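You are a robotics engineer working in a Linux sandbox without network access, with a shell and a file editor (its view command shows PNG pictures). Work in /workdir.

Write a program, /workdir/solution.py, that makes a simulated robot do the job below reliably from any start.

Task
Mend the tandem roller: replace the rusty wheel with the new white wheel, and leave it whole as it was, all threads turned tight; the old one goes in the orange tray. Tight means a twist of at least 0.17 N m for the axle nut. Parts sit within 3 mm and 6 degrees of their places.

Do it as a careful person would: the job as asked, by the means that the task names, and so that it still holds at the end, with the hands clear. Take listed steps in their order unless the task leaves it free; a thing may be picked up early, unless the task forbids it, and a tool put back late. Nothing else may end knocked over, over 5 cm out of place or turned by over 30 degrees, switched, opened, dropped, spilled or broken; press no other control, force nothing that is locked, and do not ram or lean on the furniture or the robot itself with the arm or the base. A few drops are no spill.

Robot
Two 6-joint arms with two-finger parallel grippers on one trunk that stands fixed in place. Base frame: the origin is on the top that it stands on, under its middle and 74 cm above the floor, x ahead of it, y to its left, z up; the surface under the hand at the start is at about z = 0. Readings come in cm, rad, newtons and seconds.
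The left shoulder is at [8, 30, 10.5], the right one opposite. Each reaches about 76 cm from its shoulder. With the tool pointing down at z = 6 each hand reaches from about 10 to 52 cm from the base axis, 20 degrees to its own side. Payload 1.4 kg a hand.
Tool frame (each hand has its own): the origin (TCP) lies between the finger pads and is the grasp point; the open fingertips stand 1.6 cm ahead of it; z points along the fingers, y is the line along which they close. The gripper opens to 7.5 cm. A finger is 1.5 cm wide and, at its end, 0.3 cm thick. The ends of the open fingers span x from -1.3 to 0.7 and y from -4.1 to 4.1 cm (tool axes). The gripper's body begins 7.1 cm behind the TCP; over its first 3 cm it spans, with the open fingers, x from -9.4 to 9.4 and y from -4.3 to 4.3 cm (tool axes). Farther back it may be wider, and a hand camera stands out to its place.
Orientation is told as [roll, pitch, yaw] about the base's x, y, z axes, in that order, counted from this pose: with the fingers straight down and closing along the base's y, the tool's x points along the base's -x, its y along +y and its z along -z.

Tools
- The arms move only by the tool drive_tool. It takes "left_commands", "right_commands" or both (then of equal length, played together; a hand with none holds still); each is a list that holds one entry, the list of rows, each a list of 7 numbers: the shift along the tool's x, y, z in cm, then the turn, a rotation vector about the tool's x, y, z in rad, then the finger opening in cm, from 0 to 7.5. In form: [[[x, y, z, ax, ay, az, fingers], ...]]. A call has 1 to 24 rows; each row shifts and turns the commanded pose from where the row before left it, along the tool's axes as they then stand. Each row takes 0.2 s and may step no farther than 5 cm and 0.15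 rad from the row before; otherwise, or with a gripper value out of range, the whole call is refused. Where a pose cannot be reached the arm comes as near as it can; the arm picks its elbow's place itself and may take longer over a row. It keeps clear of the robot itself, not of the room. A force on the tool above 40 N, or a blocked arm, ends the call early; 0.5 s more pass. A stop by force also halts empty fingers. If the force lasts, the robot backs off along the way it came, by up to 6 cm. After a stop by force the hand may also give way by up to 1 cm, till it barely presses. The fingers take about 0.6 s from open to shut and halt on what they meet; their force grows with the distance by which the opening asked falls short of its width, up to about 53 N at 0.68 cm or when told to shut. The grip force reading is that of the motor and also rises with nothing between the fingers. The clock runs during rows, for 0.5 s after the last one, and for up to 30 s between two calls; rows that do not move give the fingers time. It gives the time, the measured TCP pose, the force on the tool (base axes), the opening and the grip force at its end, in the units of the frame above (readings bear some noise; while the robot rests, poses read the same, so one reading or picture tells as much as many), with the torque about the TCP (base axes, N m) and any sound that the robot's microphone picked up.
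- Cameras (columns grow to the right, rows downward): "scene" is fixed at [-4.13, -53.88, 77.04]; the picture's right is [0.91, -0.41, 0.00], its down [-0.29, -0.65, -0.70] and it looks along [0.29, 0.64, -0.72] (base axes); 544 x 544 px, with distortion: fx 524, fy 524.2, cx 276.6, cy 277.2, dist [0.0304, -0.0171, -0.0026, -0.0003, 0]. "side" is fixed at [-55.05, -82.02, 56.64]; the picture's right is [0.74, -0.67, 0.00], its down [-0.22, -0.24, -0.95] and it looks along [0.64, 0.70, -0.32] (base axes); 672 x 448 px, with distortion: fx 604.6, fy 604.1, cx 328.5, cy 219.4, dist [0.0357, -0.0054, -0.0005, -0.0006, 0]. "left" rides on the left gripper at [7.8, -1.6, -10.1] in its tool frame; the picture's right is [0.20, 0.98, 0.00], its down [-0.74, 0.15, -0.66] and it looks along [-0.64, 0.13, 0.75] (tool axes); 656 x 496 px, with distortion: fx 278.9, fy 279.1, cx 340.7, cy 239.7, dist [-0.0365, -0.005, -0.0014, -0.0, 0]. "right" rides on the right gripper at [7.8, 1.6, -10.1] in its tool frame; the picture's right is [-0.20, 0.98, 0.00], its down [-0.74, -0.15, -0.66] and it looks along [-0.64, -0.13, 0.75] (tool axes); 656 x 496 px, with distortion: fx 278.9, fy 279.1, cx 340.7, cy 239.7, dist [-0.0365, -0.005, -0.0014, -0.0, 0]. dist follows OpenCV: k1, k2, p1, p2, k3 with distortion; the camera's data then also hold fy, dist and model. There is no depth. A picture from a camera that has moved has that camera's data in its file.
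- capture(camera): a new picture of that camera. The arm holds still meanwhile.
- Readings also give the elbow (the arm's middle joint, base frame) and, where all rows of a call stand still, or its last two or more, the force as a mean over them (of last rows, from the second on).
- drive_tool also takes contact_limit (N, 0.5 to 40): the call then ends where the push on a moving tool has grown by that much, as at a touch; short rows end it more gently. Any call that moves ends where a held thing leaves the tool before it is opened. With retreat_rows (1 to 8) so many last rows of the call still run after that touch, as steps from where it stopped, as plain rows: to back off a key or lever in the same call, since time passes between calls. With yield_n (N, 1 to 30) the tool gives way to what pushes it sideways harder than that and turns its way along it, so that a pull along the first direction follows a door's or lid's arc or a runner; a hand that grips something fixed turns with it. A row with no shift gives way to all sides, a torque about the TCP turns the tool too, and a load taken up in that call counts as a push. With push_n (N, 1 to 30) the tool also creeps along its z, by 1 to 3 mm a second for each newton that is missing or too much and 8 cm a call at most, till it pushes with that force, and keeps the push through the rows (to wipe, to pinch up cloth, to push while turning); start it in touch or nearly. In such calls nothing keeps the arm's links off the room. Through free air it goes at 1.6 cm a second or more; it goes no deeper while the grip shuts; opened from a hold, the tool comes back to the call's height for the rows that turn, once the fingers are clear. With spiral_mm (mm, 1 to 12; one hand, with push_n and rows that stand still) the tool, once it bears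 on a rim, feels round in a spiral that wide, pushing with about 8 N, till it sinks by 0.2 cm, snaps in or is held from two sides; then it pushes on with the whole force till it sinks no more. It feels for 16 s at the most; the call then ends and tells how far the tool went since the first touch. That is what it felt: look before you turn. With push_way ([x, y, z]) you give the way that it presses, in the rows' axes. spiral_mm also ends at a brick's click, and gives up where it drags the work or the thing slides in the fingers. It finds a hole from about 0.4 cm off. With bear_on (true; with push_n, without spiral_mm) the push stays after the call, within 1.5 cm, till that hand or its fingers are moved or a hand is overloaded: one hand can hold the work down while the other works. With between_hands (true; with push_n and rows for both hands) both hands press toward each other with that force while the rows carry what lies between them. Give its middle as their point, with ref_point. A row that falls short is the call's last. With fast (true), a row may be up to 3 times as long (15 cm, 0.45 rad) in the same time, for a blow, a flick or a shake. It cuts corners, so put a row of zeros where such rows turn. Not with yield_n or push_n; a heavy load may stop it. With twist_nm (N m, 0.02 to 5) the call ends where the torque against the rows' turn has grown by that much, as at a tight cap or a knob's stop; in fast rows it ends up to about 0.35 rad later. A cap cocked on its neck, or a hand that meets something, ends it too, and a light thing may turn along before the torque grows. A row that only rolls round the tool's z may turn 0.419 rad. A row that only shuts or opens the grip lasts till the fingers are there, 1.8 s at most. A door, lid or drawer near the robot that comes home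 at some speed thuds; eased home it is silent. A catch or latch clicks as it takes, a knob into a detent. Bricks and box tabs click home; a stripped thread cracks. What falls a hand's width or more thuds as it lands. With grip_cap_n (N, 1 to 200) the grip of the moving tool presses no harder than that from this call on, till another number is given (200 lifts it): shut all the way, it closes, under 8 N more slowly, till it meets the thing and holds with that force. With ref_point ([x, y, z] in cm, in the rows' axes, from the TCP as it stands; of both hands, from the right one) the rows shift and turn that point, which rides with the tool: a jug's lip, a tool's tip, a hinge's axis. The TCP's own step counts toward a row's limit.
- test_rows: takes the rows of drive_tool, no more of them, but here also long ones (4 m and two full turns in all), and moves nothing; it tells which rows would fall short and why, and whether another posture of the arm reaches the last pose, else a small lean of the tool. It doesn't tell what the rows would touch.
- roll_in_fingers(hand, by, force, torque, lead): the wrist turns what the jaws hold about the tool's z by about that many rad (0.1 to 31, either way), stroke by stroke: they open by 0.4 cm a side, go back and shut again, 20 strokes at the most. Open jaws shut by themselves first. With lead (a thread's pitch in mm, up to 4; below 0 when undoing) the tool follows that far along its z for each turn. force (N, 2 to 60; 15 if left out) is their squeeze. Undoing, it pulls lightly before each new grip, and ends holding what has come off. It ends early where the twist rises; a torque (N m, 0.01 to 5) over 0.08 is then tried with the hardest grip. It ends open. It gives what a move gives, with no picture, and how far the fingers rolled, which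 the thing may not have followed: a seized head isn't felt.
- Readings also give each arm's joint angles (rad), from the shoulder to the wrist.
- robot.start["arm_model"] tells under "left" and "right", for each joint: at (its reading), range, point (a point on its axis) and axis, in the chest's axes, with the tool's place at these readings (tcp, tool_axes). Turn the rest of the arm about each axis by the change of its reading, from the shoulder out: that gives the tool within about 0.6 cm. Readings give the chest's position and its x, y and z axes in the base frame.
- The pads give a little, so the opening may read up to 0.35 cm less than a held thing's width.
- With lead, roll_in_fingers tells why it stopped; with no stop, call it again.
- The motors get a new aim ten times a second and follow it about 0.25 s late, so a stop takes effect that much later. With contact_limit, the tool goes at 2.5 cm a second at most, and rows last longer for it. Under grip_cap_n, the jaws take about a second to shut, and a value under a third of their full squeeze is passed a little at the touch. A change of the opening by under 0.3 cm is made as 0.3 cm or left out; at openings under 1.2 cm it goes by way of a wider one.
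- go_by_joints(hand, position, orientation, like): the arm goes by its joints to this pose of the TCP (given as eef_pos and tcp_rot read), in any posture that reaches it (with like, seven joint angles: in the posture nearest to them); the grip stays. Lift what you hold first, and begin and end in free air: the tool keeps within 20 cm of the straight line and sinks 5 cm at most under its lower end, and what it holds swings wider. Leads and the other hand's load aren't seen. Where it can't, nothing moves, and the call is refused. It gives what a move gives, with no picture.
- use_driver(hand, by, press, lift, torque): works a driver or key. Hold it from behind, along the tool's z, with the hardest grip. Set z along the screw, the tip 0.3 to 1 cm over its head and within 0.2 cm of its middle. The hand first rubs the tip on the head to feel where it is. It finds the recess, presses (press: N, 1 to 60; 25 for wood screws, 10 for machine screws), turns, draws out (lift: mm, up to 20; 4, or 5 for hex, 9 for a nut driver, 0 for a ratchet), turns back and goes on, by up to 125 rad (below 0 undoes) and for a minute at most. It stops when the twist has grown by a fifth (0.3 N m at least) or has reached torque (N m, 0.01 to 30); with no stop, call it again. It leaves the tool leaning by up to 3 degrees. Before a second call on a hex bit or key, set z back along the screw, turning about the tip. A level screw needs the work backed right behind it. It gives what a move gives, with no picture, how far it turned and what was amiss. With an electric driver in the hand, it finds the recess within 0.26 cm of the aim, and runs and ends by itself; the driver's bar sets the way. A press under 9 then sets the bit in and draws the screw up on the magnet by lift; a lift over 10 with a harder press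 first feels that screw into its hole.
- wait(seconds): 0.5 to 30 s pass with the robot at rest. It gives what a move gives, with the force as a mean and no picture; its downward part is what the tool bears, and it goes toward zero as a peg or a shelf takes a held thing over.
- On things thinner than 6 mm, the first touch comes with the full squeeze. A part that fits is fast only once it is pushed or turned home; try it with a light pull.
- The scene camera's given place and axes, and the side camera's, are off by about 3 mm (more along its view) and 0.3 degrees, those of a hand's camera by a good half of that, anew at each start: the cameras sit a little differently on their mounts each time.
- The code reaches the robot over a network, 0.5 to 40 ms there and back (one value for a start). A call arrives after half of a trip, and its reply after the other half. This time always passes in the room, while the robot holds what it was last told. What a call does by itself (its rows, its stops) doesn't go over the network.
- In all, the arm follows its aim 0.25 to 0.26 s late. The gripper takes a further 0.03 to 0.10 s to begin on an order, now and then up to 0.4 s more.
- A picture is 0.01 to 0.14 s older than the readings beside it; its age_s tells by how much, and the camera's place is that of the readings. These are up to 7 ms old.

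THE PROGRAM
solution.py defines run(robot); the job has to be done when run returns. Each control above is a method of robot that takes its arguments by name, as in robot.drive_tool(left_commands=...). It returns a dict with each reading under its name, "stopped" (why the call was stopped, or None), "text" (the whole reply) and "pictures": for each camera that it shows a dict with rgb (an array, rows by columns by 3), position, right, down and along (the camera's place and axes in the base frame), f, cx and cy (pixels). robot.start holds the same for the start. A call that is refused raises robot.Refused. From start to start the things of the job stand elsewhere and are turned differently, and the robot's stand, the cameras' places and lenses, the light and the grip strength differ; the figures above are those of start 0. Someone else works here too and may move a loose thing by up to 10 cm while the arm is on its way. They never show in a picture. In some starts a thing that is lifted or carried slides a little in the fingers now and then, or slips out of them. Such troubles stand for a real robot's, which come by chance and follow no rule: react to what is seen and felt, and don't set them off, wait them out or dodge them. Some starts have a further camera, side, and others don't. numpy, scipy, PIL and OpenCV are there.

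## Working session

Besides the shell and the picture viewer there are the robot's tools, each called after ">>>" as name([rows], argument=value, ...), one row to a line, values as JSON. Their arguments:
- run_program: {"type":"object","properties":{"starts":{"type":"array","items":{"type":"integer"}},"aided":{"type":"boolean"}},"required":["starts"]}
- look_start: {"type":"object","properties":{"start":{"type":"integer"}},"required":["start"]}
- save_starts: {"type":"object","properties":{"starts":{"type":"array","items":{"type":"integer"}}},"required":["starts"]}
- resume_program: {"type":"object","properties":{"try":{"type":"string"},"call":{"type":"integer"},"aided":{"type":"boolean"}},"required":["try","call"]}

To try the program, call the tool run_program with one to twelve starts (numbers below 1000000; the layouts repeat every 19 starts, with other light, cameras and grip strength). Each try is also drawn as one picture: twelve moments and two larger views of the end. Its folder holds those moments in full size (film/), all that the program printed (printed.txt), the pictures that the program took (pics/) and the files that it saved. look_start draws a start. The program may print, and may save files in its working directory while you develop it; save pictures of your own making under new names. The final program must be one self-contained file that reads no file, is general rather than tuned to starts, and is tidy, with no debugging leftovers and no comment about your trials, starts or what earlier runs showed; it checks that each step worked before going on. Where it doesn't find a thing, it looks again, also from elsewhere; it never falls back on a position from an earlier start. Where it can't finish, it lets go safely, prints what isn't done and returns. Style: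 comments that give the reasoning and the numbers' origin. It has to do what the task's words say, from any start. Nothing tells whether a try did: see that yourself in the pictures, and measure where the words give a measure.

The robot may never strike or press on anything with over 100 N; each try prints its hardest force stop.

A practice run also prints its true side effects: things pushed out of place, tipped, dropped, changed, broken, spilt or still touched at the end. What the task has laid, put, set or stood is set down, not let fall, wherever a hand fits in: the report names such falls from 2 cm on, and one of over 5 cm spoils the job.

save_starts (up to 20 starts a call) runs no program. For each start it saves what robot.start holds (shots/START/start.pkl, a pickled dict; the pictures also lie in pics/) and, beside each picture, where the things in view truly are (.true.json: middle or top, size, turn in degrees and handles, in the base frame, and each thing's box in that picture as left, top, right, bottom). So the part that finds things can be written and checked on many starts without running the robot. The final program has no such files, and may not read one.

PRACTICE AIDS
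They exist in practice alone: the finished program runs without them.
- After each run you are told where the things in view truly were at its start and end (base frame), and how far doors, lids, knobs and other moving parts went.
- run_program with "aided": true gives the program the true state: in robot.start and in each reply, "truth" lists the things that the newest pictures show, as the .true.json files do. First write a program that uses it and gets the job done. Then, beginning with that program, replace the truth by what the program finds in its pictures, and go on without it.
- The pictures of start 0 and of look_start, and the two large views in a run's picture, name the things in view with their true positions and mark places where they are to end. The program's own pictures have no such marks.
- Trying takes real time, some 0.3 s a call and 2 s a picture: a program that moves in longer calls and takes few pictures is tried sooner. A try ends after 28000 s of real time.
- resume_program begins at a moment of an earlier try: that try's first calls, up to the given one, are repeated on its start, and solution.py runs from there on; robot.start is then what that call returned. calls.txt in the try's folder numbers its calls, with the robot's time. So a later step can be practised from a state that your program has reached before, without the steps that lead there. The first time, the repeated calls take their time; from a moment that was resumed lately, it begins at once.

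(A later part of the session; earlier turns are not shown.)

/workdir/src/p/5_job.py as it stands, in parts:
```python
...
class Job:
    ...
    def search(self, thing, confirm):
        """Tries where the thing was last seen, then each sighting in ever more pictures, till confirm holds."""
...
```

```bash
cd /workdir; python3 - <<'EOF'
import glob,re
for f in sorted(glob.glob('runs/042_*/log.txt')):
    out=[]
    for l in open(f):
        n=l.split()[0][1:] if l.strip() else ''
        if 'LANDED' in l:
            m=re.search(r'\[([^\]]*)\] tilt (\d+)',l.split('LANDED')[1]); p=[float(x) for x in m[1].split()] if m else [0,3.6,3.6]
            out.append(f"| {n}:"+('?' if abs(p[0])<.05 and p[2]==3.6 else f'({p[0]:.0f},{p[1]:.0f})t{m[2]}'))
        elif 'PRINT drag' in l: out.append('DRAG'+n)
        elif 'PRINT roll_over' in l: out.append('r%.1f'%float(l.strip()[:-1].split()[-1]))
        elif 'Trouble' in l and 'PRINT' in l: out.append('T'+n+':'+' '.join(l.split('Trouble:')[1].split()[-4:]))
        elif 'NOT CLEARED' in l: out.append('FAIL')
    print(f[9:17],' '.join(out))
EOF
grep -h "!!" runs/042_*/log.txt | cut -c1-150 | head
```

```text
start320 | 61:? r-1.0 T75:right hand fell short. r-1.0 T101:left hand fell short. r-1.0 T119:right hand fell short. r-1.0 r0.0 | 191:(-3,-7)t0 | 233:? r-1.0 T257:on their way down. r-1.0 r-0.0 DRAG291 r-0.0 DRAG309 r-0.0 DRAG325 r-1.0 T356:does not come upright. r-0.0 DRAG371 r-0.0 DRAG387 r-1.0 r0.0 DRAG434 T476:now the measured one. | 498:(-7,-2)t90 r-0.0 T517:right hand fell short. | 540:? r-1.0 r0.0 | 622:(-9,-4)t180 r-1.0 r-0.1
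start321 | 65:(-1,-2)t0 | 101:(-4,-2)t90 r0.0 | 158:? DRAG174 T174:nut as it lies. DRAG180 T180:nut as it lies. DRAG186 T186:nut as it lies. DRAG192 T192:nut as it lies. DRAG198 T198:nut as it lies. DRAG204 T204:nut as it lies. FAIL
start323 | 72:? r-1.0 T92:now the measured one. r-1.0 r-0.0 | 165:(-9,-5)t0 | 186:(-8,-5)t0 | 206:(-3,-6)t0 | 246:(-1,-5)t0 | 286:(-8,-7)t180 r-1.0 r0.0 | 363:(-1,-5)t0 | 400:(-8,0)t180 r-1.0 r-0.0 | 484:(-9,-4)t180 r-1.0 r0.0 | 571:(-1,-2)t0
start324 | 88:(-9,6)t90 r0.0 | 165:(-7,3)t180 | 210:(-3,2)t90 r-0.0 DRAG219 r-0.0 | 272:(-1,2)t0 | 315:(-3,-0)t0 | 360:? T478:not to be found. T577:not to be found. FAIL
start325 | 62:(-3,-6)t0 | 106:(-4,-8)t180 r-1.0 r-1.0 T152:not between the fingers. r-1.0 T180:on their way down. r-1.0 r-0.0 | 260:(-5,-7)t134 r0.7 r-1.0 r-0.1 | 357:(-3,-2)t15 | 393:(-4,1)t180 r-1.0 r-1.0 T432:on their way down. r-1.0 r0.0 | 513:(-5,-3)t62 r0.5 | 573:(-4,-3)t0 | 609:? r-1.0 r-0.0 | 683:(-6,-0)t29 | 721:? r-0.0
start326 | 69:(-3,-0)t0 DRAG76 r-1.0 r0.0 | 162:(-3,4)t55 r0.7 | 220:(-8,2)t180 r-1.0 r0.0 | 296:(-9,3)t0 | 318:(-7,7)t180 r-1.0 r0.0 | 407:(-2,1)t90 DRAG416 r-0.1 | 469:(-4,5)t0 | 514:? T568:left hand fell short. T572:left hand fell short. T576:left hand fell short. T580:left hand fell short. T584:left hand fell short. T588:left hand fell short. FAIL
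start327 | 57:(-7,1)t180 r-1.0 T70:now the measured one. r-1.0 r-0.1 | 137:(-4,1)t0 | 173:(-4,7)t0 | 220:(-6,6)t180 r-1.0 r0.0 | 294:(-10,3)t180 r-1.0 r0.0 | 435:? r-1.0 r0.1 | 514:(-6,-0)t142 DRAG655 r-1.0 r0.1 | 729:(-6,3)t180 r-1.0 r-0.0
start328 T43:now the measured one. r-1.0 r-0.0 | 124:(-7,2)t90 r-0.0 | 179:(-7,0)t180 r-1.0 r0.0 | 262:(-3,8)t0 | 306:(-3,2)t90 r-0.0 DRAG315 r-1.0 T341:now the measured one. DRAG350 r-1.0 r-1.0 r0.0 | 467:(-6,10)t180 r-1.0 r0.1 T527:now the measured one. | 551:(-4,2)t0 | 592:(-3,1)t0 | 631:(-8,6)t180 r-1.0 r-0.1 DRAG669 | 711:(-2,-1)t124 DRAG719
start329 | 66:? T192:not to be found. T287:not to be found. FAIL
start331 | 79:(-3,2)t180 r-1.0 r-1.0 T120:now the measured one. r-1.0 r-0.0 | 193:(-10,-7)t0 | 217:(-4,-3)t0 | 254:? T357:not to be found. T449:not to be found. FAIL
start335 | 76:(-4,-6)t0 | 111:(-3,-3)t70 T176:right hand fell short. r0.3 | 230:(-8,-6)t0 | 255:? r-1.0 r-0.1 | 349:? r-1.0 r0.0 DRAG385 | 429:? r-1.0 T594:not to be found. r0.0 | 703:(-3,-4)t46
start336 | 61:? T168:not to be found. T272:not to be found. FAIL
[74 154s] !! ["right hand out of reach, approached as far as the arm can: row 1 (row 1: the arm would meet the robot's body; "]
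[100 188s] !! ["left hand out of reach, approached as far as the arm can: row 16 (row 16: the arm would meet the robot's body;"]
[105 197s] !! ["left hand out of reach, approached as far as the arm can: row 1 (row 1: the arm would meet the robot's body; s"]
[118 221s] !! ["right hand out of reach, approached as far as the arm can: row 13 (row 13: the arm would meet the robot's body"]
[475 790s] !! ['stopped in row 6 (left hand): the held thing left the tool; the commanded pose is now the measured one']
[517 851s] !! ["right hand out of reach, approached as far as the arm can: row 1 (row 1: the arm would meet the robot's body; "]
[520 861s] !! ["right hand out of reach, approached as far as the arm can: row 1 (row 1: the arm would meet the robot's body; "]
[91 178s] !! ['stopped in row 5 (left hand): the force on the tool passed its limit at 40 N (the readings are from after the ']
[359 508s] !! ['heard: thud, thud']
[567 817s] !! ["left hand out of reach, approached as far as the arm can: row 9 (row 9: the arm would meet the robot's body; s"]
```

```bash
cd /workdir && show(){ echo "-- $1"; awk -v a=$2 -v b=$3 '{n=substr($1,2)+0} n>=a&&n<=b' runs/042_start$1/log.txt | grep -v " look \|settle\|NOT\|seen\|overview\|RECOVER" | cut -c1-165; }; show 323 84 92 | tail -6; show 327 62 70| tail -6;  show 331 108 120| tail -6; show 328 38 43| tail -3; show 328 330 341| tail -4; show 328 515 527| tail -4;  show 320 70 75| tail -4; show 320 94 101| tail -4; show 320 284 300| head -8; show 326 562 573 | tail -8
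```

```text
-- 323
[87 171s] go left [-13.11   0.3    1.78] -60 tilt 49
[90 176s]    travel [-13.11   0.3    4.72] -> [-13.17   0.5    4.56] yaw -60 tilt 48.0 w 3.8 g 0.0 F [2.5, -2.2, 1.5] T -0.06
[91 178s] !! ['stopped in row 5 (left hand): the force on the tool passed its limit at 40 N (the readings are from after the ']
[92 178s] PRINT Trouble: the left hand stopped in row 5 (left hand): the force on the tool passed its limit at 40 N (the readings are from after the stop); the comma
[62 124s] go left [-6.73  0.95  2.41] -15 tilt 0
[64 129s] go left [-6.76  0.95  2.4 ] -15 tilt 0
[66 130s] PRINT roll_over [-6.75  0.95  0.5 ] [ 0.04 -0.   -1.  ]
[66 130s] go left [-7.47  1.37  1.78] -30 tilt 49
[69 136s] !! ['stopped in row 6 (left hand): the force on the tool passed its limit at 40 N (the readings are from after the ']
[70 136s] PRINT Trouble: the left hand stopped in row 6 (left hand): the force on the tool passed its limit at 40 N (the readings are from after the stop); the comma
[112 207s] go right [-8.85 -3.37  2.39] 60 tilt 0
[114 211s] PRINT roll_over [-8.85 -3.38  0.5 ] [ 0.03  0.03 -1.  ]
[114 211s] go left [-9.27 -2.66  1.78] -60 tilt 49
[114 211s] go right [  7.18 -31.    12.21] 0 tilt 1
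[119 223s] !! ['stopped in row 6 (left hand): the force on the tool passed its limit at 40 N (the readings are from after the ']
[120 224s] PRINT Trouble: the left hand stopped in row 6 (left hand): the force on the tool passed its limit at 40 N (the readings are from after the stop); the comm
[41 110s] go left [-9.4   4.01  1.94] -60 tilt 0
[42 114s] !! ['stopped in row 8 (left hand): the held thing left the tool; the commanded pose is now the measured one']
[43 114s] PRINT Trouble: the left hand stopped in row 8 (left hand): the held thing left the tool; the commanded pose is now the measured one.
[339 545s] spot axle nut [-9.46 -7.97  0.  ]
[339 545s] go right [-9.42 -7.99  1.92] 60 tilt 0
[340 548s] !! ['stopped in row 5 (right hand): the held thing left the tool; the commanded pose is now the measured one']
[341 548s] PRINT Trouble: the right hand stopped in row 5 (right hand): the held thing left the tool; the commanded pose is now the measured one.
[525 837s] spot axle nut [-12.42   1.04   0.  ]
[525 837s] go left [-12.39   1.01   2.66] -60 tilt 2
[526 839s] !! ['stopped in row 4 (left hand): the held thing left the tool; the commanded pose is now the measured one']
[527 840s] PRINT Trouble: the left hand stopped in row 4 (left hand): the held thing left the tool; the commanded pose is now the measured one.
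[70 149s] go right [-13.    -5.03   1.78] 75 tilt 49
[73 153s]    travel [-13.    -5.03   5.47] -> [-13.06  -5.33   5.02] yaw 75 tilt 47.7 w 3.81 g 0.1 F [0.1, -1.8, -0.5] T 0.01
[74 154s] !! ["right hand out of reach, approached as far as the arm can: row 1 (row 1: the arm would meet the robot's body; "]
[75 154s] PRINT Trouble: a move of the right hand fell short.
[98 182s] go left [-17.86 -11.77   2.38] 30 tilt 29
[99 184s]    travel [-12.27  -3.84   2.94] -> [-12.11  -4.01   3.18] yaw -104 tilt 48.2 w 2.21 g 46.4 F [-0.6, -1.0, -2.5] T 0.01
[100 188s] !! ["left hand out of reach, approached as far as the arm can: row 16 (row 16: the arm would meet the robot's body;"]
[101 188s] PRINT Trouble: a move of the left hand fell short.
-- 320
[284 452s] go right [-14.48  -9.37   9.  ] 106 tilt 0
[286 455s] go left [-13.77  -5.61   3.16] -90 tilt 0
[286 455s] go right [ 11.93 -30.8   12.55] 0 tilt 2
[291 468s] PRINT roll_over [-13.75  -5.72   1.2 ] [-0.79  0.61 -0.01]
[291 468s] PRINT drag [-13.75  -5.72   1.2 ] [-0.79  0.61 -0.01]
[291 468s] go left [-13.75  -5.72   4.3 ] -90 tilt 0
[294 472s]    travel [-13.75  -5.72   6.44] -> [-13.56  -5.84   6.42] yaw -90 tilt 0.1 w 0.0 g 42.6 F [-1.8, 5.1, -1.1] T 0.02
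[563 810s] go left [-19.06   4.81   9.  ] -37 tilt 0
[566 813s] go left [-20.46  49.5    9.  ] 72 tilt 0
[567 817s] !! ["left hand out of reach, approached as far as the arm can: row 9 (row 9: the arm would meet the robot's body; s"]
[568 818s] PRINT Trouble: a move of the left hand fell short.
[570 820s]    jaws 7.5 [-19.65  20.97   9.09] yaw 2 tilt 0.9 w 7.48 g 0.0 F [-0.1, -0.5, 0.4] T -0.03
[570 820s] go left [-20.46  49.5    9.  ] 72 tilt 0
[571 820s] !! ["left hand out of reach, approached as far as the arm can: row 1 (row 1: the arm would meet the robot's body; s"]
[572 821s] PRINT Trouble: a move of the left hand fell short.
```

```bash
cd /workdir && wc -l src/p/*.py && cat src/p/1_geometry.py && cat src/p/4_arm.py
```

```text
   99 src/p/1_geometry.py
  306 src/p/2_vision.py
  127 src/p/3_things.py
  308 src/p/4_arm.py
  828 src/p/5_job.py
 1668 total
"""Mend a tandem roller: swap its rusty wheel for the spare white one.

The thumb nuts come off and go on the table, then the side plate; the rusty wheel goes in the tray,
the spare on its stud; plate and nuts go back, and the nuts are tightened.

The motors' readings are degrees off, while the parts fit within a millimetre or two. So the roller,
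which is bolted down, serves as a gauge: each picture from a hand that shows it corrects that arm's
model, and a held part is measured in the same picture. Lengths are in cm, angles in rad.
"""
from contextlib import suppress

import cv2
import numpy as np
from scipy.spatial.transform import Rotation

X, Y, Z = np.eye(3)


class Trouble(Exception):
    """A step did not work out."""


# ---------------------------------------------------------------------------------------- geometry

def turn(vector):
    """Rotation matrix of a rotation vector."""
    return cv2.Rodrigues(np.asarray(vector, float))[0]


def turn_vector(matrix):
    return Rotation.from_matrix(matrix).as_rotvec()


def unit(v):
    return v / np.maximum(np.linalg.norm(v, axis=-1, keepdims=True), 1e-12)


def wrap(angle):
    return (angle + np.pi) % (2 * np.pi) - np.pi


class Pose:
    """A rigid frame: position p and axes R (columns). Calling it takes points out of the frame."""

    def __init__(self, p=(0, 0, 0), R=np.eye(3)):
        self.p, self.R = np.array(p, float), np.array(R, float)

    def __mul__(self, other):
        return Pose(self.p + self.R @ other.p, self.R @ other.R)

    def __call__(self, points):
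        return np.asarray(points, float) @ self.R.T + self.p

    @property
    def inv(self):
        return Pose(-self.R.T @ self.p, self.R.T)

    @property
    def yaw(self):
        """Heading of the y axis, which stays level both in a lying part and in a pitched hand."""
        return np.arctan2(-self.R[0, 1], self.R[1, 1])

    @property
    def tilt(self):
        return np.arccos(min(1.0, abs(self.R[2, 2])))

    def moved(self, shift=(0, 0, 0), spin=(0, 0, 0)):
        """Shifted, and turned about its own origin, both in the outer axes."""
        return Pose(self.p + shift, turn(spin) @ self.R)

    def gap(self, other):
        """The shift and spin that lead from this pose to the other."""
        return np.r_[other.p - self.p, turn_vector(other.R @ self.R.T)]

    def apart(self, other):
        """Distance as seen from above."""
        return np.hypot(*(other.p - self.p)[:2])


def level(p, yaw=0.0):
    return Pose(p, turn(Z * yaw))


class Solid:
    """An upright prism: a rectangle round (x, y), grown by a radius, up to a height."""

    def __init__(self, x=0.0, y=0.0, half=(0, 0), radius=0.0, top=0.0):
        self.middle, self.half, self.radius, self.top = np.array([x, y]), np.array(half), radius, top

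    def distance(self, points):
        """Level distance from the wall, below 0 inside."""
        d = np.abs(points[..., :2] - self.middle) - self.half
        return np.linalg.norm(np.maximum(d, 0), axis=-1) + np.minimum(d.max(-1), 0) - self.radius


def grid(xs, ys, z=0.0):
    return np.stack(np.broadcast_arrays(xs[:, None], ys[None, :], z), -1)


# ---------------------------------------------------------------------------------------- the arms

DOWN = np.diag([-1.0, 1.0, -1.0])  # the tool's axes at roll, pitch and yaw 0
TIPS = 1.6  # the fingertips ahead of the TCP
# Friction holds each joint still until its aim is this far off (rad); measured as the lag of slow moves.
STICK = np.array([6.0, 18.0, 17.0, 9.5, 9.0, 10.0]) / 1000
# Points on one finger, a wedge with a flat front and a sloping back; y counts from its inner face.
FINGER = np.array([(0.56, 0, 1.6), (0.56, 0.35, 1.6), (-0.6, 0, 1.6), (-0.6, 0.35, 1.6), (-1.2, 0.45, 0.9),
                   (-1.9, 0.5, 0.1), (-2.6, 0.6, -0.7), (-3.4, 0.8, -1.6), (-4.2, 1.0, -2.5), (0.56, 0.55, 0.3),
                   (0.56, 0.8, -1.3), (0.56, 2.5, -6.2), (0.56, 2.5, -8), (0.56, 0.3, -8), (-4.6, 0.2, -6),
                   (-4.6, 2.5, -6)])
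# The hand's underside farther back: the fingers' long heels, at any opening, the gripper's body and the camera.
BODY = np.array([(x, y, z) for y in np.linspace(-5.6, 5.6, 9) for x, z in (
    (-5.1, -3.0), (-6.3, -3.5), (-7.5, -3.9), (-8.8, -4.2), (-10.2, -4.4), (0, -7.1), (7.8, -10.1), (9.4, -11))])


def pointing_down(yaw, pitch=0.0):
    return turn(Z * yaw) @ turn(Y * pitch) @ DOWN


def fingers(width):
    return [(FINGER + Y * width / 2) * (1, side, 1) for side in (-1, 1)]


def finger_outline(width):
    """The dark fingers' edges as the hand's own camera sees them."""
    rows = []
    for side in (-1, 1):
        def at(x, y, z):
            return x, side * (width / 2 + y), z
        rows += [line(at(0.56, 0.342, 1.2), at(0.563, 0.713, -0.9), side * Y, LIGHTER, 0.2),
                 line(at(0.59, 0.985, -1.8), at(0.597, 2.232, -4.8), side * Y, LIGHTER, 0.25),
                 line(at(-0.86, -0.011, 1.2), at(-4.178, 0.168, -2.5), -side * Y, LIGHTER, 0.35),
                 line(at(0.56, 0.08, 1.474), at(0.56, 0.2, 1.474), Z, LIGHTER, 0.04)]
    return np.vstack(rows)


class Arm:
    """Moves a hand to true poses.

    q are the motors' angles and aim the angles that they are told; the rows sent are the steps between
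    the tool poses of successive aims. The true pose is that of q plus each joint's offset.
    """

    def __init__(self, robot, side):
        self.robot, self.side = robot, side
        model, chest = robot.start["arm_model"][side], np.array(robot.start["chest position"])
        self.used = [i for i, axis in enumerate(model["axis"]) if np.any(axis)]
        self.rest, self.limits, self.pivots, axes = (np.array(model[key])[self.used]
                                                     for key in ("at", "range", "point", "axis"))
        self.pivots, self.axes = self.pivots + chest, unit(axes)
        u, _, vt = np.linalg.svd(np.array(model["tool_axes"]).T)
        self.tool = Pose(np.array(model["tcp"]) + chest, u @ vt)
        self.offsets, self.shift, self.trim, self.fixes = np.zeros(6), np.zeros(3), np.zeros(6), []
        self.bracket = (10, -2 * np.sign(self.pivots[0][1]), -10)  # the camera's far end in the hand
        self.mount, self.table = None, None  # the camera's pose in the hand, and how it sees the table
        self.part, self.held = None, None  # what the hand holds, and its pose in the hand
        self.opening = self.told = 7.5
        self.goal, self.mishaps = None, []  # where it was last sent, and the like for moves that ended badly
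        self.read(robot.start)
        self.aim = self.q
        self.lag = np.array([-STICK, STICK])  # how far short of its aim each joint rests after going down, up
        self.home = self.pose

    # The model.

    def chain(self, q):
        """The tool's pose at these angles, its Jacobian, and where the joints are."""
        link, pivots, axes = Pose(), [], []
        for pivot, axis, angle in zip(self.pivots, self.axes, q - self.rest):
            pivots.append(link(pivot))
            axes.append(link.R @ axis)
            R = turn(axis * angle)
            link = link * Pose(pivot - R @ pivot, R)
        tool = link * self.tool
        return tool, np.vstack([np.cross(axes, tool.p - pivots).T, np.transpose(axes)]), pivots

    def solve(self, goal, q):
        for _ in range(25):
            tool, jacobian, _ = self.chain(q)
            gap = tool.gap(goal)
            if np.abs(gap).max() < 2e-4:
                return q
            step = np.linalg.lstsq(jacobian, gap, rcond=None)[0]
            q = q + step * min(1.0, 0.5 / np.abs(step).max())
        return None

    def bearing(self, point):
        return np.arctan2(*(point - self.pivots[0])[1::-1])

    def joints_for(self, goal):
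        """The motors' angles, elbow up, that truly put the tool at goal, or None."""
        bearing = self.bearing(goal.p)
        seed = np.array([bearing * self.axes[0, 2], 0.5, 1.4, 1.25, 1.57,
                         wrap(goal.yaw - bearing) * np.sign(self.axes[5, 2])])
        q = self.solve(goal.moved(-self.trim[:3], -self.trim[3:]), seed)
        return None if q is None else q - self.offsets

    def spare(self, q):
        return -1.0 if q is None else min((q - self.limits[:, 0]).min(), (self.limits[:, 1] - q).min())

    def room(self, goal):
        """How far the joint nearest to its end would be from it at goal; below 0 if out of reach.

        Fingers, wrist and camera must also keep off the arm's own foot and the trunk, by the distances at which
        the robot stops by itself, and off the other arm; there 30 cm count as one rad.
        """
        x, y, _ = goal([(0, 0, 0), (-4.4, 0, -13), self.bracket]).T
        foot = self.pivots[0]
        gaps = np.r_[np.hypot(x - foot[0], y - foot[1]) - (10, 12.5, 6), np.hypot(x, y) - (9, 10.5, 6),
                     x[0] - 5, 15 + y[0] * np.sign(foot[1])]
        return min(self.spare(self.joints_for(goal)), gaps.min() / 30)

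    def posture(self, goal):
        """Like joints_for, but where the wrist cannot bend far enough the hand leans outward."""
        outward = turn(Z * self.bearing(goal.p)) @ -Y
        for least in (0.02, -0.05):  # the second round lets an arm that stands at a joint's end get away
            for lean in np.arange(0, 0.7, 0.03):
                q = self.joints_for(goal.moved(spin=lean * outward))
                if self.spare(q) > least:
                    return q
        raise Trouble(f"the {self.side} hand cannot reach {goal.p.round()}")

    def read(self, reply):
        self.reply = reply
        self.read_pose = Pose(reply[self.side + "_eef_pos"],
                              Rotation.from_euler("xyz", reply[self.side + "_tcp_rot"]).as_matrix() @ DOWN)
        angles = np.array(reply[self.side + "_joint angles"])[self.used]
        q = self.solve(self.read_pose, angles)  # the pose is given with more digits than the angles
        self.q = angles if q is None else q
        self.width = reply[self.side + "_gripper_width"]
        self.torque = reply[self.side + "_wrist_torque"][2]

    @property
    def pose(self):
        return self.chain(self.q + self.offsets)[0].moved(self.trim[:3], self.trim[3:])

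    def fix(self, true_pose):
        """Takes in a pose seen by the camera.

        The offsets (some 0.03 rad) and the roller's misplacement by the fixed camera (some 0.6 cm) are
        fitted to the last sightings; trim is the rest, mostly backlash, so that the newest holds exactly.
        """
        self.fixes = self.fixes[-24:] + [(self.q, true_pose)]
        weight = 1 / np.array([0.12] * 3 + [0.005] * 3)
        prior = 1 / np.array([0.03] * 6 + [0.6, 0.6, 0.1])
        for _ in range(2):
            rows, gaps = [np.diag(prior)], [-prior * np.r_[self.offsets, self.shift]]
            for q, seen in self.fixes:
                tool, jacobian, _ = self.chain(q + self.offsets)
                rows.append(weight[:, None] * np.hstack([jacobian, np.eye(6, 3)]))
                gaps.append(weight * tool.moved(self.shift).gap(seen))
            step = np.linalg.lstsq(np.vstack(rows), np.concatenate(gaps), rcond=None)[0]
            self.offsets, self.shift = self.offsets + step[:6], self.shift + step[6:]
        self.trim = self.chain(self.q + self.offsets)[0].gap(true_pose)

    # Moving.

    def send(self, aims, free=True, **options):
        """Sets the fingers to self.opening, then plays the aims. Gives the reason of a stop, or None.

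        Each free move tells the lag of the joints that slid, which changes with posture and load.
        """
        steps = [(np.clip(aim, self.limits[:, 0] + 0.01, self.limits[:, 1] - 0.01), self.opening) for aim in aims]
        if self.opening > self.told < self.width - 0.15:  # no more push before letting go, or the hand jumps
            steps = [(self.q, self.told), (self.q, self.opening)] + steps
        elif self.opening != self.told or not steps:
            steps = [(self.aim, self.opening)] + steps
        rows, tool, before = [], self.chain(self.aim)[0], self.q
        for aim, opening in steps:
            step, tool = tool.inv * self.chain(aim)[0], self.chain(aim)[0]
            rows.append([round(float(value), 9) for value in (*step.p, *turn_vector(step.R), opening)])
        try:
            self.read(self.robot.drive_tool(**{self.side + "_commands": [rows]}, fast=True, **options))
        except self.robot.Refused as refusal:
            raise Trouble(f"a move of the {self.side} hand was refused: {refusal}") from None
        self.aim, self.told = steps[-1]
        stop, short = self.reply["stopped"], "out of reach" in self.reply["text"]
        if stop or short:
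            self.anchor()
        elif free:
            for lag, way in zip(self.lag, (-1, 1)):
                share = (self.aim - self.q) / (way * STICK)
                slid = ((self.q - before) * way > 0.004) & (share > 0.3) & (share < 1.8)
                lag += 0.4 * slid * (self.aim - self.q - lag)
        if short:
            raise Trouble(f"a move of the {self.side} hand fell short")
        return stop

    def anchor(self):
        """A stop of either hand leaves both aims unknown; a move by the joints to where the arm is sets its own."""
        position, orientation, like = (self.reply[self.side + key] for key in ("_eef_pos", "_tcp_rot", "_joint angles"))
        self.aim = self.q
        with suppress(self.robot.Refused):
            self.read(self.robot.go_by_joints(hand=self.side, position=position, orientation=orientation, like=like))

    def aims_along(self, poses):
        """Aims through the poses, each joint led by its friction in the way that it goes."""
        path = [self.q]
        for q in map(self.posture, poses):  # extra steps keep the rows short where the posture changes much
            path += list(np.linspace(path[-1], q, int(np.abs(q - path[-1]).max() / 0.33) + 2)[1:])
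        aims, lead = [], np.clip(self.aim - self.q, *self.lag)
        for a, b in zip(path, path[1:]):
            lead = np.clip(lead + 6 * (b - a), *self.lag)
            aims.append(b + lead)
        return aims + aims[-1:]  # a last row at rest lets the arm catch up

    def between(self, here, goal, step):
        """Poses on the straight line, turning the way round that the last joint allows."""
        change = self.posture(goal) - self.posture(here)
        swing = change[5] * np.sign(self.axes[5, 2]) + change[0] * self.axes[0, 2]
        lean = turn_vector(goal.R @ (turn(Z * swing) @ here.R).T)
        # 0.1 rad a row leaves room for the lead within the limit of 0.15.
        # A lean swings the fingers, which are 25 cm below the wrist.
        bend = np.linalg.norm(lean)
        n = int(max(np.linalg.norm(goal.p - here.p) / step, 25 * bend / step, (abs(swing) + bend) / 0.1)) + 1
        return [Pose(here.p + s * (goal.p - here.p), turn(s * lean) @ turn(s * swing * Z) @ here.R)
                for s in np.arange(1, n + 1) / n]

    def follow(self, poses, free=True):
        aims = self.aims_along(poses)
        for i in range(0, len(aims), 22):  # a call takes 24 rows, and the fingers may need two
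            stop = self.send(aims[i:i + 22], free and i + 22 >= len(aims))
            if stop:
                raise Trouble(f"the {self.side} hand {stop}")

    def travel(self, goal, step=1.0, free=True):
        self.follow(self.between(self.pose, goal, step), free)

    def settle(self, goal, point=(0, 0, TIPS), within=(0.07, 0.12, 0.015, 0.03), tries=10):
        """Nudges the joints until that point of the hand is within (sideways, height, lean, twist) of goal.

        A joint that breaks loose jumps by about a fifth of STICK, so each nudge moves as few as will do
        and leaves the others resting well inside their friction. Gives the miss in units of within.
        """
        allowed = np.array(within)[[0, 0, 1, 2, 2, 3]]
        boost = np.zeros(6)
        for attempt in range(tries + 1):
            here = self.pose
            gap = (here * Pose(point)).gap(goal * Pose(point)) / allowed
            miss = max(np.hypot(*gap[:2]), abs(gap[2]), np.hypot(*gap[3:5]), abs(gap[5]))
            if miss < 1 or attempt == tries or np.abs(gap * allowed / (1.5, 1.5, 1.5, 0.3, 0.3, 0.6)).max() > 1:
                return miss  # the last: too far off for a nudge
            jacobian = self.chain(self.q + self.offsets)[1]
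            jacobian[:3] += np.cross(jacobian[3:].T, here.R @ point).T
            jacobian = jacobian / allowed[:, None]
            scatter = ((jacobian * STICK * 0.2) ** 2).sum(0) + 0.02
            choices = []
            for choice in range(1, 64):
                some, move = (choice >> np.arange(6)) & 1 > 0, np.zeros(6)
                move[some] = np.linalg.lstsq(jacobian[:, some], gap, rcond=None)[0]
                choices.append((((jacobian @ move - gap) ** 2).sum() + scatter[some].sum(), move))
            move = min(choices, key=lambda pair: pair[0])[1]
            way, before = np.sign(move), self.q
            boost *= way * boost > 0
            resting = np.clip(self.aim - self.q, *(0.6 * self.lag))
            moving = move + 0.9 * np.where(way < 0, *self.lag) + boost
            if self.send([self.q + np.where(way == 0, resting, moving)]):
                return np.inf
            stuck = (self.q - before) * way < np.minimum(0.0015, 0.5 * np.abs(move))
            boost = np.where(stuck, boost + way * 0.12 * STICK, 0)

    def roll(self, start, centre, by, rise=0.0, pull=0.0, free=False, **options):
        """Swings the hand from the pose start round the upright through centre, rising as it goes.

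        pull lifts the aim by so much more at the end. Gives the reason of a stop, or None.
        """
        n = int(abs(by) / 0.25) + 1  # a whole stroke then fits in one call
        poses = [Pose(centre + Z * s * rise, turn(Z * s * by)) * start.moved(-centre) for s in np.arange(1, n + 1) / n]
        aims = self.aims_along(poses + [poses[-1].moved(Z * pull)] * 2 * bool(pull))
        for k in range(n - 1):  # the wrist's motors trail the others' by about a third of a row
            aims[k] = aims[k] + (aims[k + 1] - aims[k]) * (0, 0, 0, 0.3, 0.3, 0.3)
        return self.send(aims, free, **options)

    def grips(self, part):
        """The pads give by up to 0.35 cm, but by little on the thin tab."""
        return max(part.width - 0.4, part.width / 2) < self.width < part.width + 0.2

    def jaws(self, opening):
        self.opening = opening
        self.send([], free=False)

    # Looking.

    def links(self):
        """The arm as sets of points whose hulls hold it: links 7 cm thick, and the hand."""
        cube = np.vstack([grid(*[np.array([-3.5, 3.5])] * 2, z).reshape(-1, 3) for z in (-3.5, 3.5)])
        joints = self.chain(self.q + self.offsets)[2] + [self.pose(-9 * Z)]
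        return [np.vstack([a + cube, b + cube]) for a, b in zip(joints, joints[1:])] + [
            self.pose(points) for points in (*fingers(self.width), np.vstack([BODY, BODY - 6 * Z]))]

    def capture(self):
        view = View(self.robot.capture(camera=self.side)["pictures"][self.side])
        if self.mount is None:
            # The camera sits some millimetres off its given place; the fingers in its picture tell how.
            given = self.read_pose.inv * view.pose
            fit = Fit(view, lambda eye: finger_outline(self.width), lambda x: given.moved(x).inv,
                      [0.3] * 3, (10, 6, 4, 3, 2))
            self.mount = given.moved(fit.x) if fit.share > 0.5 else given
            self.cal = (fit.x, fit.share)  # DEV
        view.pose = self.pose * self.mount
        for finger in fingers(self.width):
            view.blank(self.mount.inv(finger))
        view.free[int(view.pixels(self.mount.inv((0, 0, -5.0)))[1]):] = 0  # the gripper's body
        view.table = view.table_colour() if self.table is None else self.table
        return view
```

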